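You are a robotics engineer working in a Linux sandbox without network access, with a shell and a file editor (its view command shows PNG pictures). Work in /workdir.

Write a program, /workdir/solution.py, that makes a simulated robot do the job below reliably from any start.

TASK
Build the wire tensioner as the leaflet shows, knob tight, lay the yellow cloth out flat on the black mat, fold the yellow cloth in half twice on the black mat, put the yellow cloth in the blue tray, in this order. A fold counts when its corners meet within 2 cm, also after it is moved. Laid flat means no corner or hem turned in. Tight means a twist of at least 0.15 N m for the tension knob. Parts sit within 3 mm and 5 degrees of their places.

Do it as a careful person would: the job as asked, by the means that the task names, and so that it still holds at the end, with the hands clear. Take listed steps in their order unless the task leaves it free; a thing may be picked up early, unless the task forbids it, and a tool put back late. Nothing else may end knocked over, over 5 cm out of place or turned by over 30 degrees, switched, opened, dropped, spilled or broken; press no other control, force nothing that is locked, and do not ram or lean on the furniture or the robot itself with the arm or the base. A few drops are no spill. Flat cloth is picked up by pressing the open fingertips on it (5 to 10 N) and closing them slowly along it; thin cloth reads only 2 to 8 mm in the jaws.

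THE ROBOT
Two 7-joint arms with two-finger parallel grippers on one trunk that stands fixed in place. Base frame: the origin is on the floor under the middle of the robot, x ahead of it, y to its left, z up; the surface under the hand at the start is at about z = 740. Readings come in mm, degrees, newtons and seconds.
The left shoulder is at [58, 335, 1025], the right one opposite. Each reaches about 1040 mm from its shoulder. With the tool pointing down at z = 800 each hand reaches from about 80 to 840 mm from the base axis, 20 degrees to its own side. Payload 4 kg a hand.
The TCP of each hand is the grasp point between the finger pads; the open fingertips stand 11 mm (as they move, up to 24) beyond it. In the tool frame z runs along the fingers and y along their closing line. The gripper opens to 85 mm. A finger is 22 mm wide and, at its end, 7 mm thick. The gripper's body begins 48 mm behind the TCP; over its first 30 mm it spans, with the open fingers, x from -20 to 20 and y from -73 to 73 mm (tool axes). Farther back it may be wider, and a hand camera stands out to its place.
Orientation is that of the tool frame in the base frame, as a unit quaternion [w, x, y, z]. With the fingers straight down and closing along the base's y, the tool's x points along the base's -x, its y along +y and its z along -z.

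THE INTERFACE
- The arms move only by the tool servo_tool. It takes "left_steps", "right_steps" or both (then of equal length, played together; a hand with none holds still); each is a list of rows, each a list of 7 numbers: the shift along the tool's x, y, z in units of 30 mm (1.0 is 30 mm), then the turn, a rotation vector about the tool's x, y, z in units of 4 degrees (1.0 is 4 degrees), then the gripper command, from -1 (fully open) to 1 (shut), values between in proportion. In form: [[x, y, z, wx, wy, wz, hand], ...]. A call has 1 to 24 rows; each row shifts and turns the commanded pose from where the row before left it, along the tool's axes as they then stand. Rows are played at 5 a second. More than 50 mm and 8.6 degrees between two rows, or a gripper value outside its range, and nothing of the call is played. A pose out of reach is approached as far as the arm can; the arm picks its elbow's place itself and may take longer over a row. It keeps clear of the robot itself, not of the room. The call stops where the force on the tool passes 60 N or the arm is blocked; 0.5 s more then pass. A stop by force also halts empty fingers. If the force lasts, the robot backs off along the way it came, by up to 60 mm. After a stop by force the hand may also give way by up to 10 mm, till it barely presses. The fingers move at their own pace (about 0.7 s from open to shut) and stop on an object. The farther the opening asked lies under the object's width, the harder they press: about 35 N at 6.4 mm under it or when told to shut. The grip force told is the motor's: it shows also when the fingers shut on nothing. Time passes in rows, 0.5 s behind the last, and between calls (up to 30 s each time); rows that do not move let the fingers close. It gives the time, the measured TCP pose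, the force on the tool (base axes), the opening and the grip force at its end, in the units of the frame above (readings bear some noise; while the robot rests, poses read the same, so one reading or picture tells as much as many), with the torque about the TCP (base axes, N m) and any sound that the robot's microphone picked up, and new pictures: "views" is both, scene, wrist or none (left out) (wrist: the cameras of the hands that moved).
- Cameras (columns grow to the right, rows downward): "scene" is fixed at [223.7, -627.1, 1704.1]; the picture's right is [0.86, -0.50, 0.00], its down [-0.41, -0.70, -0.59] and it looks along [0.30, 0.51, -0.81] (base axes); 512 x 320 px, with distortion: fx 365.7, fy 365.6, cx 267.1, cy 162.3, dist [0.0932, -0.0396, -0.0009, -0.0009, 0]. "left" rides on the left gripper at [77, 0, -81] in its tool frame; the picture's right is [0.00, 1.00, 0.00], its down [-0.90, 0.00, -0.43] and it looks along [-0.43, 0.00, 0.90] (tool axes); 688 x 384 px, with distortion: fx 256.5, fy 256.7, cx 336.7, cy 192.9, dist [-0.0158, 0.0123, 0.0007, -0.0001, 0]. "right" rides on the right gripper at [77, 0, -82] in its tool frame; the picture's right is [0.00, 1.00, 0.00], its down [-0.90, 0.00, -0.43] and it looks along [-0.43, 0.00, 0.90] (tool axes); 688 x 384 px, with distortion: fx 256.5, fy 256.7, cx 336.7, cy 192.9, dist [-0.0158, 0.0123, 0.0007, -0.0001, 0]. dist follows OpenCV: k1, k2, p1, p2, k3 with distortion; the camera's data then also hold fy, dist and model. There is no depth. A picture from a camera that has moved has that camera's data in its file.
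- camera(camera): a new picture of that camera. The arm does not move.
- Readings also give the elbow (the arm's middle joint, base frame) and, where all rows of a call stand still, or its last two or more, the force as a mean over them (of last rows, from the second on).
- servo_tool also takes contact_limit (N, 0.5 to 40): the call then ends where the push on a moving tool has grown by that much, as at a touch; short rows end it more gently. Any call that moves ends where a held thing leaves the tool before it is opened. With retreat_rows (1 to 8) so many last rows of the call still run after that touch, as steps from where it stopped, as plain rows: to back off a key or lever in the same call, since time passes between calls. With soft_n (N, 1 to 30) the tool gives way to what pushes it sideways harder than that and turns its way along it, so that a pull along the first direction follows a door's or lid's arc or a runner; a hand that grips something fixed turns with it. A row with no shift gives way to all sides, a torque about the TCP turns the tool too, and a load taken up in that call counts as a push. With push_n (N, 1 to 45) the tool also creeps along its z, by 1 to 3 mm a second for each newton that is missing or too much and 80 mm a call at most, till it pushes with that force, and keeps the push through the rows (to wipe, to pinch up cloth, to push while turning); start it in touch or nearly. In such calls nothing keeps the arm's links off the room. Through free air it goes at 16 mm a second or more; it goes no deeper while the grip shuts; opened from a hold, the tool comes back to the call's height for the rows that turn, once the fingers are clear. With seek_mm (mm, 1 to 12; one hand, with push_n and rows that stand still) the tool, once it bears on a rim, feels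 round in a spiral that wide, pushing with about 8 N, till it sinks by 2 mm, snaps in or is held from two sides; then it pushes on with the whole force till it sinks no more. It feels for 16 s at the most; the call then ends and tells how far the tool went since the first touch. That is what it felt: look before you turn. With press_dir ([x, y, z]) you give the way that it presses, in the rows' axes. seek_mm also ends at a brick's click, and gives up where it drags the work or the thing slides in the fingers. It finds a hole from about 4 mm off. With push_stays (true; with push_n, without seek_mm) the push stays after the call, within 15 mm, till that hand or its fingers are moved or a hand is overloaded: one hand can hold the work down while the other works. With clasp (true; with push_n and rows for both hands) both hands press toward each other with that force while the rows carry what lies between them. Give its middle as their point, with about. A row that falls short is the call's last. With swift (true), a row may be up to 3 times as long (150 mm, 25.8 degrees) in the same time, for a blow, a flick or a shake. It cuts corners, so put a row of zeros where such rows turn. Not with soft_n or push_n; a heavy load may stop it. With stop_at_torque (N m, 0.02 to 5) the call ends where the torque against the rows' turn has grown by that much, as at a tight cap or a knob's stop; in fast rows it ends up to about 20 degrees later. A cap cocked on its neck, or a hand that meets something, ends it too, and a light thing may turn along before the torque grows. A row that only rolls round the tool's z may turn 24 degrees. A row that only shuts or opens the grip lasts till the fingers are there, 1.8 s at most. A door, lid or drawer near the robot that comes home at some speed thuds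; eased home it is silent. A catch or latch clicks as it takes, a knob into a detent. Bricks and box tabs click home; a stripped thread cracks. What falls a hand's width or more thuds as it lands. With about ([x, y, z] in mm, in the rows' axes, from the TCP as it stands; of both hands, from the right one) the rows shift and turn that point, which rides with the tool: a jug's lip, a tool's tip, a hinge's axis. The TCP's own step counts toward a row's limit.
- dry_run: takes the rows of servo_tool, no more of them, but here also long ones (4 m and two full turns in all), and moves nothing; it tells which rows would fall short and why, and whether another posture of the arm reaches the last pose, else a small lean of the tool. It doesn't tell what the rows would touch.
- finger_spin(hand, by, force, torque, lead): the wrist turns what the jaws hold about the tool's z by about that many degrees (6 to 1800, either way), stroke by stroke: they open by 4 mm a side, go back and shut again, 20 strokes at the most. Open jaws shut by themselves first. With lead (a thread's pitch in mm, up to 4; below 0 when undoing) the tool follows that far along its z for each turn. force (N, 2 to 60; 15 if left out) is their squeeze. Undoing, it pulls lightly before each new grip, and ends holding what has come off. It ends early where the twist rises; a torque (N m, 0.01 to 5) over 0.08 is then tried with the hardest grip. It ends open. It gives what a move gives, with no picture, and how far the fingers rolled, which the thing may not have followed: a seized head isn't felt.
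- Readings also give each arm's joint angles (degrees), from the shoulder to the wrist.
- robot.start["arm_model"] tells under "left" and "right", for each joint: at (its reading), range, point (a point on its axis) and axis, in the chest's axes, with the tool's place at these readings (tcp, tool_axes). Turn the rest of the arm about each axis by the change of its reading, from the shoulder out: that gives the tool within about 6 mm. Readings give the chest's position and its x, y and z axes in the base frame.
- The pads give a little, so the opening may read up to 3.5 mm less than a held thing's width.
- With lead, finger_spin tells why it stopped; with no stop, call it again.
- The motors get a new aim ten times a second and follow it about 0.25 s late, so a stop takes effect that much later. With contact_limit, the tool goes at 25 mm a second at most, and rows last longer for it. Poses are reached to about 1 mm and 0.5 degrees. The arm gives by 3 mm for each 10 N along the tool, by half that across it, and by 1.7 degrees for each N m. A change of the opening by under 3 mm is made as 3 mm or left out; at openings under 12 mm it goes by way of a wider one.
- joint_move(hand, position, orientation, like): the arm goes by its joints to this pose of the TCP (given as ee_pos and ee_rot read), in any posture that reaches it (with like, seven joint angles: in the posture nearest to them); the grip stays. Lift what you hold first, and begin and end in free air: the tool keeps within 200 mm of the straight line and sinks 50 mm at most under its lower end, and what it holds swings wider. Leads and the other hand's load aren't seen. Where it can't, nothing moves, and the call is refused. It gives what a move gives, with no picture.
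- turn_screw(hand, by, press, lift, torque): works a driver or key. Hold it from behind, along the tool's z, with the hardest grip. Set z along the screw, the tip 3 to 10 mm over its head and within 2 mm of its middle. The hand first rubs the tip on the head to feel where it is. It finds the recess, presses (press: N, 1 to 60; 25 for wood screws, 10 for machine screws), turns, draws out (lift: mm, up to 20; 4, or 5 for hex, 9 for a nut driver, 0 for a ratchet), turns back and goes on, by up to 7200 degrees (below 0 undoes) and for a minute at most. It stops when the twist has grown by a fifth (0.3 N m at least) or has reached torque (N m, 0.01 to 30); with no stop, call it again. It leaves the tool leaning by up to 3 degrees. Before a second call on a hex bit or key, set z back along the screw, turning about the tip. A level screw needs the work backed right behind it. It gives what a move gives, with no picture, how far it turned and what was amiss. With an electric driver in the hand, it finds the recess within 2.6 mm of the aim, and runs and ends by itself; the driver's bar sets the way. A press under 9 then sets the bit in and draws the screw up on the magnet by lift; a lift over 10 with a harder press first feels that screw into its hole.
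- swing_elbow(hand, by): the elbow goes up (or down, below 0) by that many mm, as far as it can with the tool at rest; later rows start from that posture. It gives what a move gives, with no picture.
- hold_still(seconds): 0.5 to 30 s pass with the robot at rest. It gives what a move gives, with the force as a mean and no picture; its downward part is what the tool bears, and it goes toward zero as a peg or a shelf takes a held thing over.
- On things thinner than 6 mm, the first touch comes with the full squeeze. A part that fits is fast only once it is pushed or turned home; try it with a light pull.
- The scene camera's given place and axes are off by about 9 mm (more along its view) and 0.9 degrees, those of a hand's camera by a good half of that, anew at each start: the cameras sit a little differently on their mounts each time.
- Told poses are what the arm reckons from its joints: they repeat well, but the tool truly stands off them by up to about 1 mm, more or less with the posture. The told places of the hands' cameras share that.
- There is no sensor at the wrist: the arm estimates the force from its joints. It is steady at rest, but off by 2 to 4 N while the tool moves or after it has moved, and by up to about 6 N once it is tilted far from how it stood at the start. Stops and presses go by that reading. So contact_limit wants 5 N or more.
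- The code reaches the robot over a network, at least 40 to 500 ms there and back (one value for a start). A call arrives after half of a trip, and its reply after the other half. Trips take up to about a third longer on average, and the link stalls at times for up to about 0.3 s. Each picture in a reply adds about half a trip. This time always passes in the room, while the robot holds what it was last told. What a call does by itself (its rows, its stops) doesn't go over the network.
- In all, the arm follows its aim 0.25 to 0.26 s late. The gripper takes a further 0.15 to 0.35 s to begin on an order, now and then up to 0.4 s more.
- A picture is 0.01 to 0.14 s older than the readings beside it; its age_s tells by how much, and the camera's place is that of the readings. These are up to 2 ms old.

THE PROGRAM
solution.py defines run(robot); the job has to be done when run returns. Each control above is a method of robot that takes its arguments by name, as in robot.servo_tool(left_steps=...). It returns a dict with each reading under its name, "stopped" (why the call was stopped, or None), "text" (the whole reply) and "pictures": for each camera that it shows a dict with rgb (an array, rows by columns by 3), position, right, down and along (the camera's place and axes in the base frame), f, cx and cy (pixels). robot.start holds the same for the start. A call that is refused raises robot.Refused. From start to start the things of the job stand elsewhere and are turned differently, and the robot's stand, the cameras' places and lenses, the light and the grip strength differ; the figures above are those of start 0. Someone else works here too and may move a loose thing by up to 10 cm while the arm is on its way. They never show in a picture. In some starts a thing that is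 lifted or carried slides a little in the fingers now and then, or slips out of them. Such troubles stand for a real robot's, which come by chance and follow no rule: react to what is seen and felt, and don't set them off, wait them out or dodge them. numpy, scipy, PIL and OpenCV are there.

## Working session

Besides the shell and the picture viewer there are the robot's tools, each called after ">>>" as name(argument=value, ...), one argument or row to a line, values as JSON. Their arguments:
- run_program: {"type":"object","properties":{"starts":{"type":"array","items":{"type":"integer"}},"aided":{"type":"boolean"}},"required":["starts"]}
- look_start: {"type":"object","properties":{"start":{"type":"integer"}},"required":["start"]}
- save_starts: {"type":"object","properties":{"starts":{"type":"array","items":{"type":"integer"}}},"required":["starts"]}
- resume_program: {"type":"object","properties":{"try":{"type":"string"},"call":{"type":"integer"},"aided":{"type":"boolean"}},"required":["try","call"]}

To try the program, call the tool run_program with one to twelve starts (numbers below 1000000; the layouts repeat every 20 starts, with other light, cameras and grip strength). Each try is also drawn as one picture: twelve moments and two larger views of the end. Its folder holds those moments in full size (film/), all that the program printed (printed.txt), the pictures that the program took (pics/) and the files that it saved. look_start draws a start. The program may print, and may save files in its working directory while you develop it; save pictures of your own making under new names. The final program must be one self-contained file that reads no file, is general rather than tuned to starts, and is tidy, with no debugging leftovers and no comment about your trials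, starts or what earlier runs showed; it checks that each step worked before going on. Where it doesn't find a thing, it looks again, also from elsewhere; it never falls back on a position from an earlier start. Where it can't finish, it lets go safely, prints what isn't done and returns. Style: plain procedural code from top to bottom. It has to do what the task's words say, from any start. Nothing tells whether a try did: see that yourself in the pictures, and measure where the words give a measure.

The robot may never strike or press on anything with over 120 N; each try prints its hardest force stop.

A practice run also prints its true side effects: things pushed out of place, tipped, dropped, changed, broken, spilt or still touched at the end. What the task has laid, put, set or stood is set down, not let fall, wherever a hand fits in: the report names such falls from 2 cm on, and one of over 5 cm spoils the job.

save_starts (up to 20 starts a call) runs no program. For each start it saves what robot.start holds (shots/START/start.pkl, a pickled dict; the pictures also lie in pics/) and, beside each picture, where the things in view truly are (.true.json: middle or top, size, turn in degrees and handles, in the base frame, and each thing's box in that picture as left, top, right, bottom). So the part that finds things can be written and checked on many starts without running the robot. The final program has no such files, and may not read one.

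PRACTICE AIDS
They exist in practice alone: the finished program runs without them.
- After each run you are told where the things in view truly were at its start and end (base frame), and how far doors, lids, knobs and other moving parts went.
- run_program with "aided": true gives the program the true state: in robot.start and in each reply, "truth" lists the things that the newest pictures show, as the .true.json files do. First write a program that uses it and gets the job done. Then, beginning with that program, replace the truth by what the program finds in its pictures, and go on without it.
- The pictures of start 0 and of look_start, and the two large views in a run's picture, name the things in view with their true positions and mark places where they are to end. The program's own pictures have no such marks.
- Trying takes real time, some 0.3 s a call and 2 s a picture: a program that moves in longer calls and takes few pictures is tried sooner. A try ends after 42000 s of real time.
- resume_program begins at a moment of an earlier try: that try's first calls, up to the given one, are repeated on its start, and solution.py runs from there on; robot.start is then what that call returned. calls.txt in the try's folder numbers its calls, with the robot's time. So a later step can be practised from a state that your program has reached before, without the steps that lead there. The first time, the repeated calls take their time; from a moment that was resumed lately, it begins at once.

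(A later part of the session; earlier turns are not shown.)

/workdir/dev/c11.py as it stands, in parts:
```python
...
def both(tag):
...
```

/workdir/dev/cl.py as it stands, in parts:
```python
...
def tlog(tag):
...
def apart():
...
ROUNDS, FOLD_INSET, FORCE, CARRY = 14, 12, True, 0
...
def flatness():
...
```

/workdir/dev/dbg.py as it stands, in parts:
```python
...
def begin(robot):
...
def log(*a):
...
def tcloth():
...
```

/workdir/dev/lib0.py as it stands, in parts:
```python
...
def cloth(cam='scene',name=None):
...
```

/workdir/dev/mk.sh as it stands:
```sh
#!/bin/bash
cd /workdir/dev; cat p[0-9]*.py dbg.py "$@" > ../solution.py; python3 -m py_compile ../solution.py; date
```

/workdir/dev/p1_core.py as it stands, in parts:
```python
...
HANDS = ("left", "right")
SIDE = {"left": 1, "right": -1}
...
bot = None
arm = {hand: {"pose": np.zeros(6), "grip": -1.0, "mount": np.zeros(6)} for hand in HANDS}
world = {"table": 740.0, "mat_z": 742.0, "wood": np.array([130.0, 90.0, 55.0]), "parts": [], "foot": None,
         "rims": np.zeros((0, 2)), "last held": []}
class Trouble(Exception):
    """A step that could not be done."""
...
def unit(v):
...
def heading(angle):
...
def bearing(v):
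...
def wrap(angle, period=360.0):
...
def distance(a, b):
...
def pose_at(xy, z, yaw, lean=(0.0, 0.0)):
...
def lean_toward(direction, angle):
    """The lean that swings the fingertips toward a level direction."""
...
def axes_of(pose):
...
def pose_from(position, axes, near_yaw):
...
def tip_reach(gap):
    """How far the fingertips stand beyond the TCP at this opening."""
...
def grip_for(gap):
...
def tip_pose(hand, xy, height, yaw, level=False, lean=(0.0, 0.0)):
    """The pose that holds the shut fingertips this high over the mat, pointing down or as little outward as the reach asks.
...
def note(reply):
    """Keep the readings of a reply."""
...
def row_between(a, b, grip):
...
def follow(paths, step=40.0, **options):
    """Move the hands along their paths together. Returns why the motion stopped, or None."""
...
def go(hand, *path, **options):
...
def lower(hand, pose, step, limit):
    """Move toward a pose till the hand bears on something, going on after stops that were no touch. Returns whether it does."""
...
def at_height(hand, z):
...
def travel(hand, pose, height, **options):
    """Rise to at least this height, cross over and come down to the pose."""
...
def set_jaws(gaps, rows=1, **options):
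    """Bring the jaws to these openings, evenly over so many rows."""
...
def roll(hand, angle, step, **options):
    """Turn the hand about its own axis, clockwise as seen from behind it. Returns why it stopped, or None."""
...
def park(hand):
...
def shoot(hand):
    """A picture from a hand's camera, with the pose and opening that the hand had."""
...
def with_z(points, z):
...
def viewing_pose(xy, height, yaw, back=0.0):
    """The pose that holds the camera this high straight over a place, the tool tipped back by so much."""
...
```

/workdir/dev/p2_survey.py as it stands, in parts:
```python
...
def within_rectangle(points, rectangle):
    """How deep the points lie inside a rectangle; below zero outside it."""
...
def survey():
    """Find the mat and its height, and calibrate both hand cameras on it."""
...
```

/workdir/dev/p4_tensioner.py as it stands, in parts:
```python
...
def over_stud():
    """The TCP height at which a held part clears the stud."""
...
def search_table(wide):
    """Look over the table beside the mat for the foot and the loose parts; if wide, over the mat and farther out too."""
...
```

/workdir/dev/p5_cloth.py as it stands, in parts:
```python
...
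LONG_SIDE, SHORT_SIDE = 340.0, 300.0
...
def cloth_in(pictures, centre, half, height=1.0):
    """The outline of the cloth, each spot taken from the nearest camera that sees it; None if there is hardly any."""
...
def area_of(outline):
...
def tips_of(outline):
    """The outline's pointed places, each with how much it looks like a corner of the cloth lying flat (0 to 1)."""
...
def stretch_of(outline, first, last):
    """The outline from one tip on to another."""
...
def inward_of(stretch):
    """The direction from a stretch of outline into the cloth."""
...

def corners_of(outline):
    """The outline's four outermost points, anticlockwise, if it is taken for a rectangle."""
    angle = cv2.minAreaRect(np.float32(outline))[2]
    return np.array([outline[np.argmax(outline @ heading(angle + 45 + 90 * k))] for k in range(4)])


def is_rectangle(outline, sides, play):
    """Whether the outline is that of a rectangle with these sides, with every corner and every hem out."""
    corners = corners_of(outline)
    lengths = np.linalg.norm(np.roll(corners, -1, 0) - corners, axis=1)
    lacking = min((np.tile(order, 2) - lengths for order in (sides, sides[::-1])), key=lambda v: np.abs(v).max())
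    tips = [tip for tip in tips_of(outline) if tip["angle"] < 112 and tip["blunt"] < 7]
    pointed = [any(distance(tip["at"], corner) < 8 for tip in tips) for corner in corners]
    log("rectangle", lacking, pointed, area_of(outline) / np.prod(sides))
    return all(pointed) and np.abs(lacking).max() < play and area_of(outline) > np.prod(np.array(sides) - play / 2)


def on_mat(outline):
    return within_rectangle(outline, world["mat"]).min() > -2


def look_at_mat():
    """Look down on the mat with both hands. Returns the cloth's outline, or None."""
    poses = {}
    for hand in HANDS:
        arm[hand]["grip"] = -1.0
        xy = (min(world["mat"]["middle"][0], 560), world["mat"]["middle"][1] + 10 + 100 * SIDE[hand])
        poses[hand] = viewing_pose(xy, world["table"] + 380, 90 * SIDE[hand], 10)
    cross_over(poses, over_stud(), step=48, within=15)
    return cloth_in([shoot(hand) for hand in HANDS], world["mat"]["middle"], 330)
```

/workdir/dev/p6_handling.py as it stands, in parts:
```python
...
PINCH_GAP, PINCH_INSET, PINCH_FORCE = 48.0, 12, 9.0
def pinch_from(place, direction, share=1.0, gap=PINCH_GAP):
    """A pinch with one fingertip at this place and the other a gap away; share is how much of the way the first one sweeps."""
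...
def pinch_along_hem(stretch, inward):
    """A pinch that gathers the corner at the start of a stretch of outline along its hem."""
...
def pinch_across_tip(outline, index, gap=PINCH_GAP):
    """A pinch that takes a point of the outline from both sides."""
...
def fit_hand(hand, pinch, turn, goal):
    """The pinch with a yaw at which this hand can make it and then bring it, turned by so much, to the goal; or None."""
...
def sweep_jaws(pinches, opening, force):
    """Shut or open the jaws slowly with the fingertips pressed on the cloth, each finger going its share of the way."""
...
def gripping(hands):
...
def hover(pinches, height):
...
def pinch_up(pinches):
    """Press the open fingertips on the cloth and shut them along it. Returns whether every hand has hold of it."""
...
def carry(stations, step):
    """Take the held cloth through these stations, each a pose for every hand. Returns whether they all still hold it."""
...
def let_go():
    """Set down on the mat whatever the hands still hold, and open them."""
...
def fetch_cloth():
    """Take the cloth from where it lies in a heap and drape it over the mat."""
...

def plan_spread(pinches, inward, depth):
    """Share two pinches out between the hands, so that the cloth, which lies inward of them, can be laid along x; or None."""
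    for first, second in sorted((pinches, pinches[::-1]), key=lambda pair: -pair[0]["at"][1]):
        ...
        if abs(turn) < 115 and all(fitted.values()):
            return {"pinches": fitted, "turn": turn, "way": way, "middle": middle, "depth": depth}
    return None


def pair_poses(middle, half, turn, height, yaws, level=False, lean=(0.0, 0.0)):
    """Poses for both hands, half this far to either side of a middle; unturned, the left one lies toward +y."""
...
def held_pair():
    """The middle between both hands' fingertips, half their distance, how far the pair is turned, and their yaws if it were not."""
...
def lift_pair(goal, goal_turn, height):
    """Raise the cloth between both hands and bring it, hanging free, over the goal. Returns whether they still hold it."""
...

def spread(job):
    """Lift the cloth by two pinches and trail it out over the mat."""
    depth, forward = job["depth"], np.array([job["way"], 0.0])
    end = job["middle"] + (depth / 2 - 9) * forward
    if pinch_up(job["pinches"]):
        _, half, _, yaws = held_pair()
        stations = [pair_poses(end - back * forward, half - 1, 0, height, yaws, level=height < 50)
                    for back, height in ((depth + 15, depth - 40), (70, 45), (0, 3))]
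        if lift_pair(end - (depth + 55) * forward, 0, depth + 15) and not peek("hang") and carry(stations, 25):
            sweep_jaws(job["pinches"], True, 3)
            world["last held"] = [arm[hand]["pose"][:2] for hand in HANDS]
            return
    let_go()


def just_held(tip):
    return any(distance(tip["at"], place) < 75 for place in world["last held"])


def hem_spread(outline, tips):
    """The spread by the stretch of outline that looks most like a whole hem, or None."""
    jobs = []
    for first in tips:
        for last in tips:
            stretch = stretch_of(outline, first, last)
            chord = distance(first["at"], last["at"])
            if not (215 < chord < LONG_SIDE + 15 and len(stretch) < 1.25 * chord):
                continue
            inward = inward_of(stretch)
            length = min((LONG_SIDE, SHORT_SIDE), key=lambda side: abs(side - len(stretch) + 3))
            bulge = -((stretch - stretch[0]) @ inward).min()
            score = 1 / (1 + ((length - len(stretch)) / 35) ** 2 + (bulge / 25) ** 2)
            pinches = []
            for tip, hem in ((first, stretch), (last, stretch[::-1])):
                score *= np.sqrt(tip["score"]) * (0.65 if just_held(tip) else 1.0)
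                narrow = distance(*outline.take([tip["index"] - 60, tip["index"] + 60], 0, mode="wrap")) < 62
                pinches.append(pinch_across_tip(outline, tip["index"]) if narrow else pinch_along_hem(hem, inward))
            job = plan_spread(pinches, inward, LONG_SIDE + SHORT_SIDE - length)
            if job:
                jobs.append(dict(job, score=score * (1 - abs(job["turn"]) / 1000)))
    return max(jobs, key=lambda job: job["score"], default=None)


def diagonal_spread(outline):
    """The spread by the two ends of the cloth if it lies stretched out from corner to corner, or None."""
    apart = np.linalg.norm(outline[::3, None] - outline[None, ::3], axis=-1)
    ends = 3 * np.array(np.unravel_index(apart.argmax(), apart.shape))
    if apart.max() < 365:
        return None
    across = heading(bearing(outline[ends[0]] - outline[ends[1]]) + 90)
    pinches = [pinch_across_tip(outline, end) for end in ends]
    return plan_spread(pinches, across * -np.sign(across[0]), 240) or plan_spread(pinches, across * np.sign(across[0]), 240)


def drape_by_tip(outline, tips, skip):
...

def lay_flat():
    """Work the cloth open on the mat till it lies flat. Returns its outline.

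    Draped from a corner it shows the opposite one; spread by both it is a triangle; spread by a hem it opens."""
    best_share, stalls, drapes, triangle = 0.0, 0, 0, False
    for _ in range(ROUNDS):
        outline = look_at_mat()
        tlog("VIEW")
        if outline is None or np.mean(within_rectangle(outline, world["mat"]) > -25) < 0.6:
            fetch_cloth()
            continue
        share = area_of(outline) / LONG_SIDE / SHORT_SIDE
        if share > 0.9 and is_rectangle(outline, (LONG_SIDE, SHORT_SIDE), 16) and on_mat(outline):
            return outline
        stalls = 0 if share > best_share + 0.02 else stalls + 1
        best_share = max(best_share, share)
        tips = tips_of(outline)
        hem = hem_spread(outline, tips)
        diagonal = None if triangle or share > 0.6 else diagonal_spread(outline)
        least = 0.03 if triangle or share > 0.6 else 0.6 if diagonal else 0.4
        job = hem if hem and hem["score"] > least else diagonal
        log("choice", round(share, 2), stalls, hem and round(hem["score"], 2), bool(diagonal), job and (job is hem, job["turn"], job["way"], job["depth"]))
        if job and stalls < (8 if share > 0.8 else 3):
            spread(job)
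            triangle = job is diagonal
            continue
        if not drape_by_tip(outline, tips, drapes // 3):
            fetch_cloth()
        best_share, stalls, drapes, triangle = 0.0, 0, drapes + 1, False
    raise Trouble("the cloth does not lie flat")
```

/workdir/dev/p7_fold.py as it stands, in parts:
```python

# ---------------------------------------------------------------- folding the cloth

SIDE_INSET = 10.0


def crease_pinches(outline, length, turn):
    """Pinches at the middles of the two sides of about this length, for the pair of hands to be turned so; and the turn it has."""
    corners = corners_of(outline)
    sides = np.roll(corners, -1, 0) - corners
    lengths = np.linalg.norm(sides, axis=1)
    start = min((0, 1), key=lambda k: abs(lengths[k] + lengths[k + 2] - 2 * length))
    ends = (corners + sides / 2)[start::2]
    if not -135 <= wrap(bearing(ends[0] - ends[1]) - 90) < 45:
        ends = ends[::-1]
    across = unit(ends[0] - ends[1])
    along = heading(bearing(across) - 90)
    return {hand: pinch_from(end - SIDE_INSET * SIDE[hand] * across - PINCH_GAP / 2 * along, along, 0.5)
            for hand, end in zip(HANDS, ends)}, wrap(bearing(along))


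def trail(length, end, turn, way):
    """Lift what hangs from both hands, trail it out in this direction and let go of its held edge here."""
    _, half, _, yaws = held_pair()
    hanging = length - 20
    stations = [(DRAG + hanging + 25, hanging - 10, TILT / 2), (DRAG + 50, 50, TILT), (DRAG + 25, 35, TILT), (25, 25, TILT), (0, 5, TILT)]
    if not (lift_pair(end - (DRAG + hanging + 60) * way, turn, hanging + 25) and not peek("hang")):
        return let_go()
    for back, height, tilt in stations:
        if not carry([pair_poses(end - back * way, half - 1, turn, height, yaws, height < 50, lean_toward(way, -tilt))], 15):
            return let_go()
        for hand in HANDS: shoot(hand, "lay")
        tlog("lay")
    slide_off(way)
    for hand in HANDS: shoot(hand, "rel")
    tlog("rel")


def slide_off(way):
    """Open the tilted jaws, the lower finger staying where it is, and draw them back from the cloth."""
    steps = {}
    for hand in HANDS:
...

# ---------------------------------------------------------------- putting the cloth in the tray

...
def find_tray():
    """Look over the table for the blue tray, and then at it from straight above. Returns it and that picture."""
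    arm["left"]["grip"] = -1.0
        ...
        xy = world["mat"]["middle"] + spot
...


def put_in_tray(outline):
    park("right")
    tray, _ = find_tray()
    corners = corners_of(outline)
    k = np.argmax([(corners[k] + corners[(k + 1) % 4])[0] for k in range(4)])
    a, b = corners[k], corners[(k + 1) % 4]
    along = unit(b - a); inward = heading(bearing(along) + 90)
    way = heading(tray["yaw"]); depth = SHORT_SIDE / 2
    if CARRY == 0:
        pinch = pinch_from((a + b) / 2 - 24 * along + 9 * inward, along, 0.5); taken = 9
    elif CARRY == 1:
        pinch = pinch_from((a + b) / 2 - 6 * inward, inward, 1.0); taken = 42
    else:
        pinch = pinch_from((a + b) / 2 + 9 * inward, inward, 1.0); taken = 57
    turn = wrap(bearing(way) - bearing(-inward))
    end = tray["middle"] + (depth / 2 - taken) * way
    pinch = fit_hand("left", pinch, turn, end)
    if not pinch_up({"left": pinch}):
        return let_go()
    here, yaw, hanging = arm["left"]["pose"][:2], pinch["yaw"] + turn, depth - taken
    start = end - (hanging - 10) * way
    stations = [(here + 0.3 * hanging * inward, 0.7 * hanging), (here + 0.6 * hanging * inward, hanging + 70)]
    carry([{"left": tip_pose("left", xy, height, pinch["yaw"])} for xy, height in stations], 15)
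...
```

```bash
cd /workdir/dev && cp p5_cloth.py p6_handling.py p7_fold.py old/ -b && python3 - <<'EOF'
s=open('p5_cloth.py').read()
a=s.index('def corners_of'); b=s.index('def on_mat')
s=s[:a]+'''def corners_of(outline):
    """The four outermost points of an outline that is taken for a rectangle: near right, far right, far left, near left."""
    angle = wrap(cv2.minAreaRect(np.float32(outline))[2], 90)
    return np.array([outline[np.argmax(outline @ heading(angle - 135 + 90 * k))] for k in range(4)])


def sides_of(outline):
    """The distances between those corners: right, far, left and near side."""
    corners = corners_of(outline)
    return np.linalg.norm(np.roll(corners, -1, 0) - corners, axis=1)


def full_sides(outline):
    """The cloth's own depth and width as it lies."""
    sides = sides_of(outline)
    return np.array((LONG_SIDE, SHORT_SIDE) if sides[0] + sides[2] > sides[1] + sides[3] else (SHORT_SIDE, LONG_SIDE))


def corners_show(outline, blunt):
    """Whether all four corners are square and no blunter than this."""
    tips = [tip for tip in tips_of(outline) if 65 < tip["angle"] < 112 and tip["blunt"] < blunt]
    return all(any(distance(tip["at"], corner) < 8 for tip in tips) for corner in corners_of(outline))


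def deepest_dent(outline):
    """How far the outline draws in from the lines between its corners."""
    frame = np.float32(corners_of(outline))
    return max(cv2.pointPolygonTest(frame, (float(x), float(y)), True) for x, y in outline[::3])


def lies_flat(outline):
    """Whether the outline is that of the whole cloth, with every corner and every hem out."""
    lacking = np.tile(full_sides(outline), 2) - sides_of(outline)
    log("flat?", lacking, corners_show(outline, 6), round(deepest_dent(outline), 1), round(area_of(outline) / LONG_SIDE / SHORT_SIDE, 3), [round(t["blunt"], 1) for t in tips_of(outline)])
    return (corners_show(outline, 6) and lacking.max() < 12 and deepest_dent(outline) < 12
            and area_of(outline) > 0.955 * LONG_SIDE * SHORT_SIDE)


'''+s[b:]
open('p5_cloth.py','w').write(s)

s=open('p6_handling.py').read()
s=s.replace('''def plan_spread(pinches, inward, depth):
    """Share two pinches out between the hands, so that the cloth, which lies inward of them, can be laid along x; or None."""''','''def plan_spread(pinches, inward, depth, ridges=False):
    """Share two pinches out between the hands, so that the cloth, which lies inward of them, can be laid along x; or None.

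    With ridges, the pinches gather the cloth along the direction in which it is laid."""''')
s=s.replace('''"middle": middle, "depth": depth}''','''"middle": middle, "depth": depth, "ridges": ridges}''')
a=s.index('def spread(job)'); b=s.index('def just_held')
s=s[:a]+'''def spread(job):
    """Lift the cloth by two pinches, touch it down on a shallow slope and trail it out over the mat."""
    depth, forward = job["depth"], np.array([job["way"], 0.0])
    hanging = depth - (PINCH_GAP + 7 if job["ridges"] else 9)
    end = job["middle"] + (hanging - depth / 2) * forward
    limit = 185 if job["way"] > 0 else world["mat"]["middle"][0] + 222
    run_up = np.clip(job["way"] * (job["middle"][0] - limit) - depth / 2, 40, 110)
    if pinch_up(job["pinches"]):
        _, half, _, yaws = held_pair()
        if job["ridges"]:
            yaws = {hand: yaw + wrap(90 - yaw, 180) for hand, yaw in yaws.items()}

        def poses(stations):
            return [pair_poses(end - back * forward, half - 1, 0, height, yaws, height < 50, lean_toward(forward, lean))
                    for back, height, lean in stations]

        trailing = poses([(hanging + 0.1 * run_up, hanging - 14, 0), (55, 45, 0), (0, 28, 0)])
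        landing = poses([(0, 24, 25), (4, 7, 25), (7, 5, 12), (7, 4, 0)] if job["ridges"] else [(-9, 3, 0)])
        if (lift_pair(end - (hanging + run_up) * forward, 0, hanging + (16 if job["ridges"] else 28))
                and carry(trailing, 25) and carry(landing, 8)):
            sweep_jaws(job["pinches"], True, 3)
            world["last held"] = [end + (depth - hanging) * forward + (0, SIDE[hand] * half) for hand in HANDS]
            return
    let_go()


def pull_hem(outline, far):
    """Press the shut fingers on both corners of the far or the near hem and draw the slack out of the cloth."""
    corners = corners_of(outline)
    ends = corners[[2, 1]] if far else corners[[3, 0]]
    across = unit(ends[0] - ends[1])
    outward = heading(bearing(across) + (-90 if far else 90))
    lacking = np.maximum(np.tile(full_sides(outline), 2) - sides_of(outline) - 4, 0)
    pull = min(lacking[::2].max() + 10, 45) * outward
    widen = min(lacking[1 if far else 3] / 2 + 2, 15) * across
    spots = {hand: end - 11 * outward - 14 * SIDE[hand] * across for hand, end in zip(HANDS, ends)}
    pinches = {hand: fit_hand(hand, {"at": spot, "line": bearing(outward), "gap": 0}, 0, spot + pull) for hand, spot in spots.items()}
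    if not all(pinches.values()) or not hover(pinches, 28):
        return
    follow({hand: [tip_pose(hand, spots[hand], 1, pinches[hand]["yaw"], level=True)] for hand in HANDS}, 5, contact_limit=8)
    paths = {hand: [arm[hand]["pose"], arm[hand]["pose"] + np.pad(pull + SIDE[hand] * widen, (0, 4))] for hand in HANDS}
    follow(paths, 4, push_n=6)


'''+s[b:]
a=s.index('def hem_spread'); b=s.index('def diagonal_spread')
s=s[:a]+'''def hem_spread(outline, tips):
    """The spread by the stretch of outline that looks most like a whole hem, or None."""
    jobs = []
    wide_open = area_of(outline) > 0.7 * LONG_SIDE * SHORT_SIDE
    for first in tips:
        for last in tips:
            stretch = stretch_of(outline, first, last)
            chord = distance(first["at"], last["at"])
            if not (215 < chord < LONG_SIDE + 15 and len(stretch) < 1.25 * chord):
                continue
            inward = inward_of(stretch)
            length = min((LONG_SIDE, SHORT_SIDE), key=lambda side: abs(side - len(stretch) + 3))
            bulge = -((stretch - stretch[0]) @ inward).min()
            score = 1 / (1 + ((length - len(stretch)) / 35) ** 2 + (bulge / 25) ** 2)
            ridges = wide_open and all(65 < tip["angle"] < 115 and tip["blunt"] < 10 for tip in (first, last))
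            pinches = []
            for tip, way in ((first, 1), (last, -1)):
                score *= np.sqrt(tip["score"]) * (0.65 if just_held(tip) else 1.0)
                hem, side = (outline.take(tip["index"] + sense * np.arange(70), 0, mode="wrap") for sense in (way, -way))
                if ridges:
                    pinches.append(pinch_along_hem(side, hem[-1] - hem[0]))
                elif distance(hem[60], side[60]) < 62:
                    pinches.append(pinch_across_tip(outline, tip["index"]))
                else:
                    pinches.append(pinch_along_hem(hem, inward))
            job = plan_spread(pinches, inward, LONG_SIDE + SHORT_SIDE - length, ridges)
            if job:
                jobs.append(dict(job, score=score * (1 - abs(job["turn"]) / 1000)))
    return max(jobs, key=lambda job: job["score"], default=None)


'''+s[b:]
a=s.index('def lay_flat')
s=s[:a]+'''def lay_flat():
    """Work the cloth open on the mat till it lies flat. Returns its outline.

    Draped from a corner it shows the opposite one; spread by both it is a triangle; spread by a hem it opens."""
    best_share, stalls, drapes, triangle, pulls = 0.0, 0, 0, False, []
    for _ in range(ROUNDS):
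        outline = look_at_mat()
        tlog("VIEW")
        if outline is None or np.mean(within_rectangle(outline, world["mat"]) > -25) < 0.6:
            fetch_cloth()
            continue
        share = area_of(outline) / LONG_SIDE / SHORT_SIDE
        if share > 0.8: log("true", *flatness())
        if share > 0.8 and lies_flat(outline) and on_mat(outline):
            return outline
        if share > 0.8 and pulls and corners_show(outline, 9):
            log("pull", pulls)
            pull_hem(outline, pulls.pop())
            continue
        stalls = 0 if share > best_share + 0.02 else stalls + 1
        best_share = max(best_share, share)
        tips = tips_of(outline)
        hem = hem_spread(outline, tips)
        diagonal = None if triangle or share > 0.6 else diagonal_spread(outline)
        least = 0.03 if triangle or share > 0.6 else 0.6 if diagonal else 0.4
        job = hem if hem and hem["score"] > least else diagonal
        log("choice", round(share, 2), stalls, hem and round(hem["score"], 2), bool(diagonal), job and (job is hem, round(job["turn"]), job["way"], job["depth"], job["ridges"]))
        if job and stalls < (8 if share > 0.8 else 3):
            spread(job)
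            triangle, pulls = job is diagonal, [job["way"] > 0]
            continue
        if not drape_by_tip(outline, tips, drapes // 3):
            fetch_cloth()
        best_share, stalls, drapes, triangle, pulls = 0.0, 0, drapes + 1, False, []
    raise Trouble("the cloth does not lie flat")
'''
open('p6_handling.py','w').write(s)

s=open('p7_fold.py').read()
tray=s[s.index('# ---------------------------------------------------------------- putting'):s.index('def put_in_tray')]
tray=tray.replace('''Returns it and that picture."""''','''Returns it and that picture."""''')
open('p7_fold.py','w').write('''

# ---------------------------------------------------------------- folding the cloth

EDGE_DEPTH, FACE_DEPTH = 22.0, 28.0


def finger_pose(xy, height, gap, yaw, lean, toward):
    """The pose with the inner edge of the fingertip that lies toward this side this high over a place."""
    pose = pose_at(xy, world["mat_z"] + height, yaw, lean)
    axes = axes_of(pose)
    pose[:3] -= tip_reach(gap) * axes[:, 2] + gap / 2 * axes[:, 1] * np.sign(axes[:2, 1] @ toward)
    return pose


def work_jaws(hand, pose_for, gaps):
    """Take the jaws through these openings, the hand at the pose that goes with each."""
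    track = [arm[hand]["pose"], *map(pose_for, gaps)]
    arm[hand]["grip"] = grip_for(gaps[-1])
    note(bot.servo_tool(**{hand + "_steps": [row_between(a, b, grip_for(gap)) for a, b, gap in zip(track, track[1:], gaps)]}))


def take_folded_edge(hand, edge, inward, yaw):
    """Set one fingertip on the cloth and sweep its folded edge up against it with the other. Returns whether it is held."""
    spot, lean, gap = edge + EDGE_DEPTH * inward, lean_toward(inward, 4), 44
    arm[hand]["grip"] = grip_for(gap)
    if not travel(hand, finger_pose(spot, 40, gap, yaw, lean, inward), over_stud(), step=48):
        return False
    lower(hand, finger_pose(spot, 2, gap, yaw, lean, inward), 5, 8)
    sweep_jaws({hand: {"gap": gap, "share": 1.0, "line": bearing(inward), "yaw": yaw}}, False, 7)
    return gripping([hand])


def slide_off(way):
    """Open both tilted jaws, the lower fingers staying where they are, and draw them back from the cloth."""
    steps = {}
    for hand in HANDS:
        upward = float(np.sign(axes_of(arm[hand]["pose"])[:2, 1] @ -way))
        rows = [(upward * 4, 0, 10), (upward * 4, 0, 18), (upward * 4, 0, 26)] + [(0, 0, 26)] * 2 + [(0, -8, 26)] * 8
        steps[hand + "_steps"] = [[0.0, y / 30, z / 30, 0.0, 0.0, 0.0, grip_for(gap)] for y, z, gap in rows]
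        arm[hand]["grip"] = grip_for(26)
    note(bot.servo_tool(**steps))


def first_fold(outline):
    """Pinch up the middles of the left and right hems and trail the doubled cloth down, its crease toward the robot."""
    corners, (depth, width) = corners_of(outline), full_sides(outline)
    middles = {"left": corners[2:].mean(0), "right": corners[:2].mean(0)}
    across = unit(middles["left"] - middles["right"])
    along = heading(bearing(across) - 90)
    pinches = {hand: dict(pinch_from(middle - 10 * SIDE[hand] * across - PINCH_GAP / 2 * along, along, 0.5),
                          yaw=270 * SIDE[hand] + bearing(along)) for hand, middle in middles.items()}
    if not pinch_up(pinches):
        return False
    _, half, _, yaws = held_pair()
    way, hanging, mat = heading(180), depth / 2 - 17, world["mat"]
    end = np.array([max(400, mat["middle"][0] - 160), mat["middle"][1] + min((mat["sides"][1] - width) / 2 - 45, 20)])
    stations = [pair_poses(end - back * way, half - 1, 0, height, yaws, height < 50, lean_toward(way, -tilt))
                for back, height, tilt in ((hanging + 30, hanging - 12, 12), (65, 45, 25), (30, 16, 25), (0, 5, 25))]
    if not (lift_pair(end - (hanging + 110) * way, 0, hanging + 18) and carry(stations, 22)):
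        return False
    slide_off(way)
    return True


def end_view(middle, outward):
    return viewing_pose(middle + 110 * outward, world["table"] + 270, bearing(outward), 45)


def look_at_end(hand, middle, outward):
    """Look from outside at the end of the doubled cloth on this hand's side. Returns its far and near corners, or None."""
    arm[hand]["grip"] = -1.0
    travel(hand, end_view(middle, outward), over_stud(), step=48, within=15)
    outline = cloth_in([shoot(hand)], middle, 150)
    if outline is None:
        return None
    far = heading(bearing(outward) - 90 * SIDE[hand])
    return [outline[np.argmax(outline @ (outward + side * far))] for side in (1, -1)]


def raise_left_end(corners, along):
    """Raise the crease's left end with the right hand and take the hem that follows it by its faces with the left one.

    The left hand takes it this far from its free corner. Returns whether it holds it alone."""
    free, creased = corners[2:]
    width, far = distance(free, creased), unit(free - creased)
    inward = heading(bearing(far) - 90)
    yaw = bearing(far) - 270
    top, height = creased + 0.33 * width * far + 10 * inward, 0.65 * width
    raised = tip_pose("right", top + 12 * inward, height, yaw, lean=lean_toward(far, 25) + lean_toward(inward, -20))
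    park("left")
    if not (take_folded_edge("right", creased + 12 * inward, far, yaw) and carry([{"right": raised}], 12)):
        return False
    seen = look_at_end("left", free - 30 * far - 20 * inward, -inward)
    tlog("raised")
    if seen is None or distance(seen[0], free) > 70:
        return False
    corner = with_z(seen[0], world["mat_z"] + 3)
    hem = unit(with_z(top, world["mat_z"] + height) - corner)
    fingers = unit([*inward, -0.47])
    sag = unit(np.cross(hem, fingers))
    log("hem", corner, top, sag)
    axes = np.column_stack([np.cross(-sag, fingers), -sag, fingers])

    def pose_for(gap, depth=FACE_DEPTH):
        return pose_from(corner + along * hem + 10 * sag + (depth - tip_reach(gap)) * fingers, axes, 45)

    arm["left"]["grip"] = grip_for(78)
    if not (go("left", pose_for(78, -65), pose_for(78, -30)) and go("left", pose_for(78), step=8)):
        return False
    shoot("left", "under")
    work_jaws("left", pose_for, [68, 58, 48, 38, 28, 18, 8, 0, 0, 0])
    shoot("left", "shut")
    if not gripping(HANDS):
        return False
    set_jaws({"right": 30})
    go("right", at_height("right", arm["right"]["pose"][2] + 60))
    return True


def second_fold(outline):
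    """Turn the left half of the doubled cloth over onto the right half, hem on hem."""
    corners = corners_of(outline)
    along, radius = 0.45 * distance(*corners[2:]), distance(*corners[1:3]) / 2 - FACE_DEPTH - 7
    if not raise_left_end(corners, along):
        return False
    creased, free = corners[:2]
    far = unit(free - creased)
    way, middle = heading(bearing(far) - 90), (free + creased) / 2
    travel("right", end_view(middle, way), over_stud(), step=48, within=15)
    goal = free - along * far - 65 * way
    if not carry([{"left": tip_pose("left", goal - back * radius * way, height * radius, bearing(far), lean=lean_toward(way, lean))}
                  for back, height, lean in ((1.55, 0.55, 45), (0.85, 0.9, 15), (0.38, 0.73, 0))], 15):
        return False
    seen = look_at_end("right", middle - 20 * way, way)
    tlog("over"); log("end", seen)
    if seen is None or abs(distance(*seen) - distance(free, creased)) > 20:
        return False
    far = unit(seen[0] - seen[1])
    way, yaw = heading(bearing(far) - 90), bearing(far)
    goal, lean = seen[0] - (along - 4) * far - (FACE_DEPTH + 13) * way, lean_toward(way, -12)
    if not carry([{"left": tip_pose("left", goal - back * way, height, yaw, lean=lean)} for back, height in ((15, 40), (0, 11))], 10):
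        return False
    both("end"); tlog("end")
    work_jaws("left", lambda gap: finger_pose(goal, 15, gap, yaw, lean, -way), [10, 20, 30, 40, 40])
    go("left", *(finger_pose(goal + on * way, height, 40, yaw, lean, -way) for on, height in ((20, 27), (25, 70))), step=10)
    return True


def is_folded(outline, sides, play):
    """Whether the outline is a rectangle of this depth and width on the mat, so that no layer stands out from the others."""
    if outline is None:
        return False
    excess = sides_of(outline) - np.tile(sides, 2)
    log("folded?", excess, round(area_of(outline) / np.prod(sides), 3), round(deepest_dent(outline), 1), corners_show(outline, 9))
    return np.all(np.abs(excess) < np.tile(play, 2)) and abs(area_of(outline) / np.prod(sides) - 1) < 0.12


'''+tray+'''def put_in_tray(outline):
    """Take the packet by its second crease and draw it, nearly lying, over the tray's rim and onto its floor."""
    park("right")
    tray, _ = find_tray()
    corners = corners_of(outline)
    crease = corners[2:].mean(0)
    inward = heading(bearing(corners[2] - corners[3]) - 90)
    way = heading(90 + tray["yaw"])
    if not take_folded_edge("left", crease, inward, bearing(-inward) + 90):
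        return False
    start, entry = crease + EDGE_DEPTH * inward, tray["middle"] - 190 * way
    end = tray["middle"] + min(distance(*corners[1:3]) / 2 - EDGE_DEPTH, 56) * way
    toward = unit(entry + 60 * way - start)
    stations = [(start - 15 * inward, 25, -inward, 20), (start + 0.3 * (entry - start), 48, toward, 30), (entry + 40 * way, 48, way, 30),
                (end - 40 * way, 48, way, 30), (end - 10 * way, 28, way, 20), (end, 12, way, 4)]
    if not carry([{"left": tip_pose("left", xy, height, bearing(ahead) + 90, lean=lean_toward(ahead, -tilt))}
                  for xy, height, ahead, tilt in stations], 15):
        return False
    work_jaws("left", lambda gap: finger_pose(end, 14, gap, bearing(way) + 90, lean_toward(way, -4), -way), [10, 20, 30, 36, 36])
    go("left", at_height("left", world["mat_z"] + 90), step=10)
    return True
''')
EOF
sed -n 1,200p c11.py | head -30; grep -n "def survey" -A48 p2_survey.py; grep -n "def build_tensioner" -A45 p4_tensioner.py
```

```text
def end_pinches(outline, far, inset, gap, side=10):
    corners = corners_of(outline)
    k = np.argmax([(corners[k] + corners[(k + 1) % 4])[0] * far for k in range(4)])
    ends = sorted((corners[k], corners[(k + 1) % 4]), key=lambda p: -p[1])
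    across = unit(ends[0] - ends[1]); inward = heading(bearing(across) + 90 * far); turn = bearing(across) - 90
    return {hand: dict(pinch_from(end - side * SIDE[hand] * across + inset * inward, inward, 1.0, gap), yaw=270 * SIDE[hand] + turn) for hand, end in zip(HANDS, ends)}, corners
def both(tag):
    for hand in HANDS: shoot(hand, tag)
    tlog(tag)
def stations(S, half, yaws, out, end, step=15, turn=0):
    return carry([pair_poses(end + s * out, half, turn, h, yaws, h < 30, lean_toward(out, t)) for s, h, t in S], step)
def fold_x(outline, inset, gap):
    pinches, _ = end_pinches(outline, -1, inset, gap); out = heading(180); end = np.array([340., -30]); length = 300
    pinch_up(pinches); both("pinch")
    _, half, _, yaws = held_pair(); taken = gap + inset; hanging = length - inset - gap; upper = length / 2 - taken
    lift_pair(end + 35 * out, 0, hanging + 35); peek("hang")
    stations([(0, hanging - 10, 0), (-length / 2 - 15, upper + 10, 0)], half - 1, yaws, out, end); both("half")
    stations([(-length / 2 + .35 * upper, .95 * upper, 0), (-length / 2 + .65 * upper, .7 * upper, 0)], half - 1, yaws, out, end); both("mid")
    c = tcloth()[0]; low = c[np.argsort(c[:, 2])[:2]].mean(0); log("low", low)
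    end = np.array([low[0], end[1]])
    stations([(-taken + 12, 42, 15), (-taken + 6, 22, 15)], half - 1, yaws, out, end, 10); both("over")
    stations([(-taken, 9, 0)], half - 1, yaws, out, end, 6); both("end")
    sweep_jaws(pinches, True, 3)
    move({hand: [at_height(hand, world["mat_z"] + 75)] for hand in HANDS}); both("rel")
def fold_y(outline, inset, gap):
    pinches, corners = end_pinches(outline, 1, inset, gap); out = heading(180)
    for p in pinches.values(): p["share"] = 1.0
    pinch_up(pinches); both("pinch")
    mid, half, turn, yaws = held_pair(); end = np.sort(corners[:, 0])[:2].mean(); end = np.array([end, mid[1]])
    hold = inset + gap
144:def survey():
145-    """Find the mat and its height, and calibrate both hand cameras on it."""
146-    for hand in HANDS:
147-        reset_posture(hand)
148-    pictures = look_for_mat("left")
149-    world["mat_z"] = feel_surface("left", world["mat"]["middle"]) + 0.3
150-    world["table"] = world["mat_z"] - 2
151-    arm["left"]["grip"] = -1.0
152-    calibrate("left")
153-    world["mat"] = find_mat(pictures) or world["mat"]
154-    park("left")
155-    calibrate("right")
156-    log("mat", world["mat"], world["mat_z"])
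351:def build_tensioner():
352-    search_table(wide=False)
353-    if world["foot"] is None:
354-        search_table(wide=True)
355-    if world["foot"] is None:
356-        raise Trouble("the tensioner's foot was not found")
357-    seat = STUD_HEIGHT - HUB_HEIGHT
358-    for kind in LEAFLET_ORDER:
359-        stack_part(kind, seat)
360-        seat -= PARTS[kind]["height"]
361-    stack_part(KNOB, THREAD_START)
362-    tighten_knob(seat)
363-    park("right")
```

```bash
cd /workdir/dev && python3 - <<'EOF'
s=open('p7_fold.py').read()
s=s.replace('''    sag = unit(np.cross(hem, fingers))
    log("hem", corner, top, sag)
    axes = np.column_stack([np.cross(-sag, fingers), -sag, fingers])
''','''    sag = unit(np.cross(fingers, hem))
    log("hem", corner, top, sag)
    axes = np.column_stack([np.cross(sag, fingers), sag, fingers])
''')
open('p7_fold.py','w').write(s)
s=open('p6_handling.py').read()
s=s.replace('''[arm[hand]["pose"], arm[hand]["pose"] + np.pad(pull + SIDE[hand] * widen, (0, 4))]''','''[arm[hand]["pose"]] * 3 + [arm[hand]["pose"] + np.pad(pull + SIDE[hand] * widen, (0, 4))]''')
s=s.replace("[(-9, 3, 0)]","[(-4, 3, 0)]")
open('p6_handling.py','w').write(s)
EOF
tail -22 ../runs/025_start9/solution.py 2>/dev/null || ls ../runs/025_start9 | head -50; grep -n "def search_table" -A32 p4_tensioner.py
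```

```text
def variant(robot):
    return int(abs(robot.start["left_ee_pos"][0] * 10 + robot.start["right_ee_pos"][1] * 10))
def tlog(tag):
    c = tcloth()
    if c: log(tag, c[0].round().astype(int).tolist(), c[1], c[2], [round(arm[h]["gap"], 1) for h in HANDS])
def peek(tag, cam="scene"):
    r = bot.camera(camera=cam); truth_of(r); DBG["n"] += 1
    cv2.imwrite("s%03d_%s_%s.png" % (DBG["n"], cam[0], tag), r["pictures"][cam]["rgb"][..., ::-1]); tlog(tag)
def apart():
    c = tcloth()[0]; d = lambda i, j: round(float(np.linalg.norm(c[i] - c[j])))
    return {"03": d(0, 3), "12": d(1, 2), "01": d(0, 1), "max": max(d(i, j) for i in range(4) for j in range(i))}
ROUNDS, FOLD_INSET, FORCE, CARRY = 14, 12, True, 0
def run(robot):
    global FOLD_INSET, CARRY
    begin(robot); survey(); search_table(False); park("right")
    v = variant(robot); FOLD_INSET = (11, 16)[v % 2]; CARRY = (v // 2) % 3; log("variant", FOLD_INSET, CARRY)
    try:
        fetch_cloth(); outline = lay_flat(); log("FLAT")
        outline = fold_twice(outline)
        put_in_tray(outline)
    except Trouble as e: log("TROUBLE", e)
    park("left")
20:def search_table(wide):
21-    """Look over the table beside the mat for the foot and the loose parts; if wide, over the mat and farther out too."""
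22-    spots = [(-90, -250), (90, -250), (90, -430), (-90, -430)]
23-    if wide:
24-        spots = [(0, 100), (0, -80)] + spots[:3] + [(60, -580), (-120, -580)] + spots[3:]
25-    world["parts"], tall = [], []
26-    arm["right"]["grip"] = -1.0
27-    for spot in spots:
28-        xy = world["mat"]["middle"] + spot
29-        travel("right", viewing_pose(xy, world["table"] + 330, -90, 15), over_stud() + 60, step=48, within=15)
30-        picture = shoot("right")
31-        remember(picture, xy + (0, -60), 300)
32-        rgb, valid, origin = top_view(picture, xy + (200, 0), 240, world["table"], 4.0)
33-        pale = valid & is_paper(rgb) & (rgb[..., 0] > rgb[..., 2])
34-        tall.append(origin + 4.0 * np.argwhere(opened(closed(pale, 3), 9))[::5])
35-    tall = np.vstack(tall)
36-    world["leaflet"] = tall[tall[:, 0] > world["mat"]["middle"][0] + 100]
37-    log("search", [(p["kind"], p["top"][:2].round().tolist(), round(p["score"], 2)) for p in world["parts"]], world["foot"], len(world["leaflet"]))
38-
39-
40-def room_for_hand(xy, yaw, gap, low_things, tall_things):
41-    """The least distance from the fingers to low things, and from the hand's body and camera to tall ones."""
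42-    room = 40.0
43-    shapes = [(low_things, (0, 0), (11, gap / 2 + 9)), (tall_things, (0, 0), (22, gap / 2 + 38)),
44-              (tall_things, (0, 0), (42, 42)), (tall_things, (-65, 0), (35, 25))]
45-    for things, middle, half_sides in shapes:
46-        for points, radius in things:
47-            if len(points):
48-                offsets = np.atleast_2d(points)[:, :2] - xy[:2]
49-                local = np.column_stack([offsets @ heading(yaw), offsets @ heading(yaw + 90)]) - middle
50-                beyond = np.abs(local) - half_sides
51-                outside = np.linalg.norm(np.maximum(beyond, 0), axis=1) + np.minimum(beyond.max(1), 0)
52-                room = min(room, outside.min() - radius)
```

```bash
cd /workdir/dev && cat > c17.py <<'EOF'
def rel():
    c = tcloth()[0]; order = np.argsort(c[:, 2]); return (c[order] - c[order[0]]).round().astype(int).tolist()
def cloth_job():
    outline = lay_flat(); log("FLAT")
    depth, width = full_sides(outline)
    if not first_fold(outline): return log("FAIL fold1")
    outline = look_at_mat(); tlog("FOLD1"); ok = is_folded(outline, (depth / 2, width), (9, 16)); log("CHECK1", ok)
    if area_of(outline) > 0.62 * depth * width: return
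    if not second_fold(outline): return log("FAIL fold2")
    outline = look_at_mat(); tlog("FOLD2"); ok = is_folded(outline, (depth / 2, width / 2 - 7), (14, 12)); log("CHECK2", ok, apart()["max"], rel())
    if not put_in_tray(outline): return log("FAIL tray")
    find_tray(); tlog("TRAY"); log("END", apart()["max"], rel())
def run(robot):
    global ROUNDS
    ROUNDS = 16
    begin(robot); survey(); search_table(False); park("right")
    try:
        fetch_cloth(); cloth_job()
    except Trouble as e: log("TROUBLE", e)
    let_go(); park("left")
EOF
./mk.sh cl.py c17.py
```

```text
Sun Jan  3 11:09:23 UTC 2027
```

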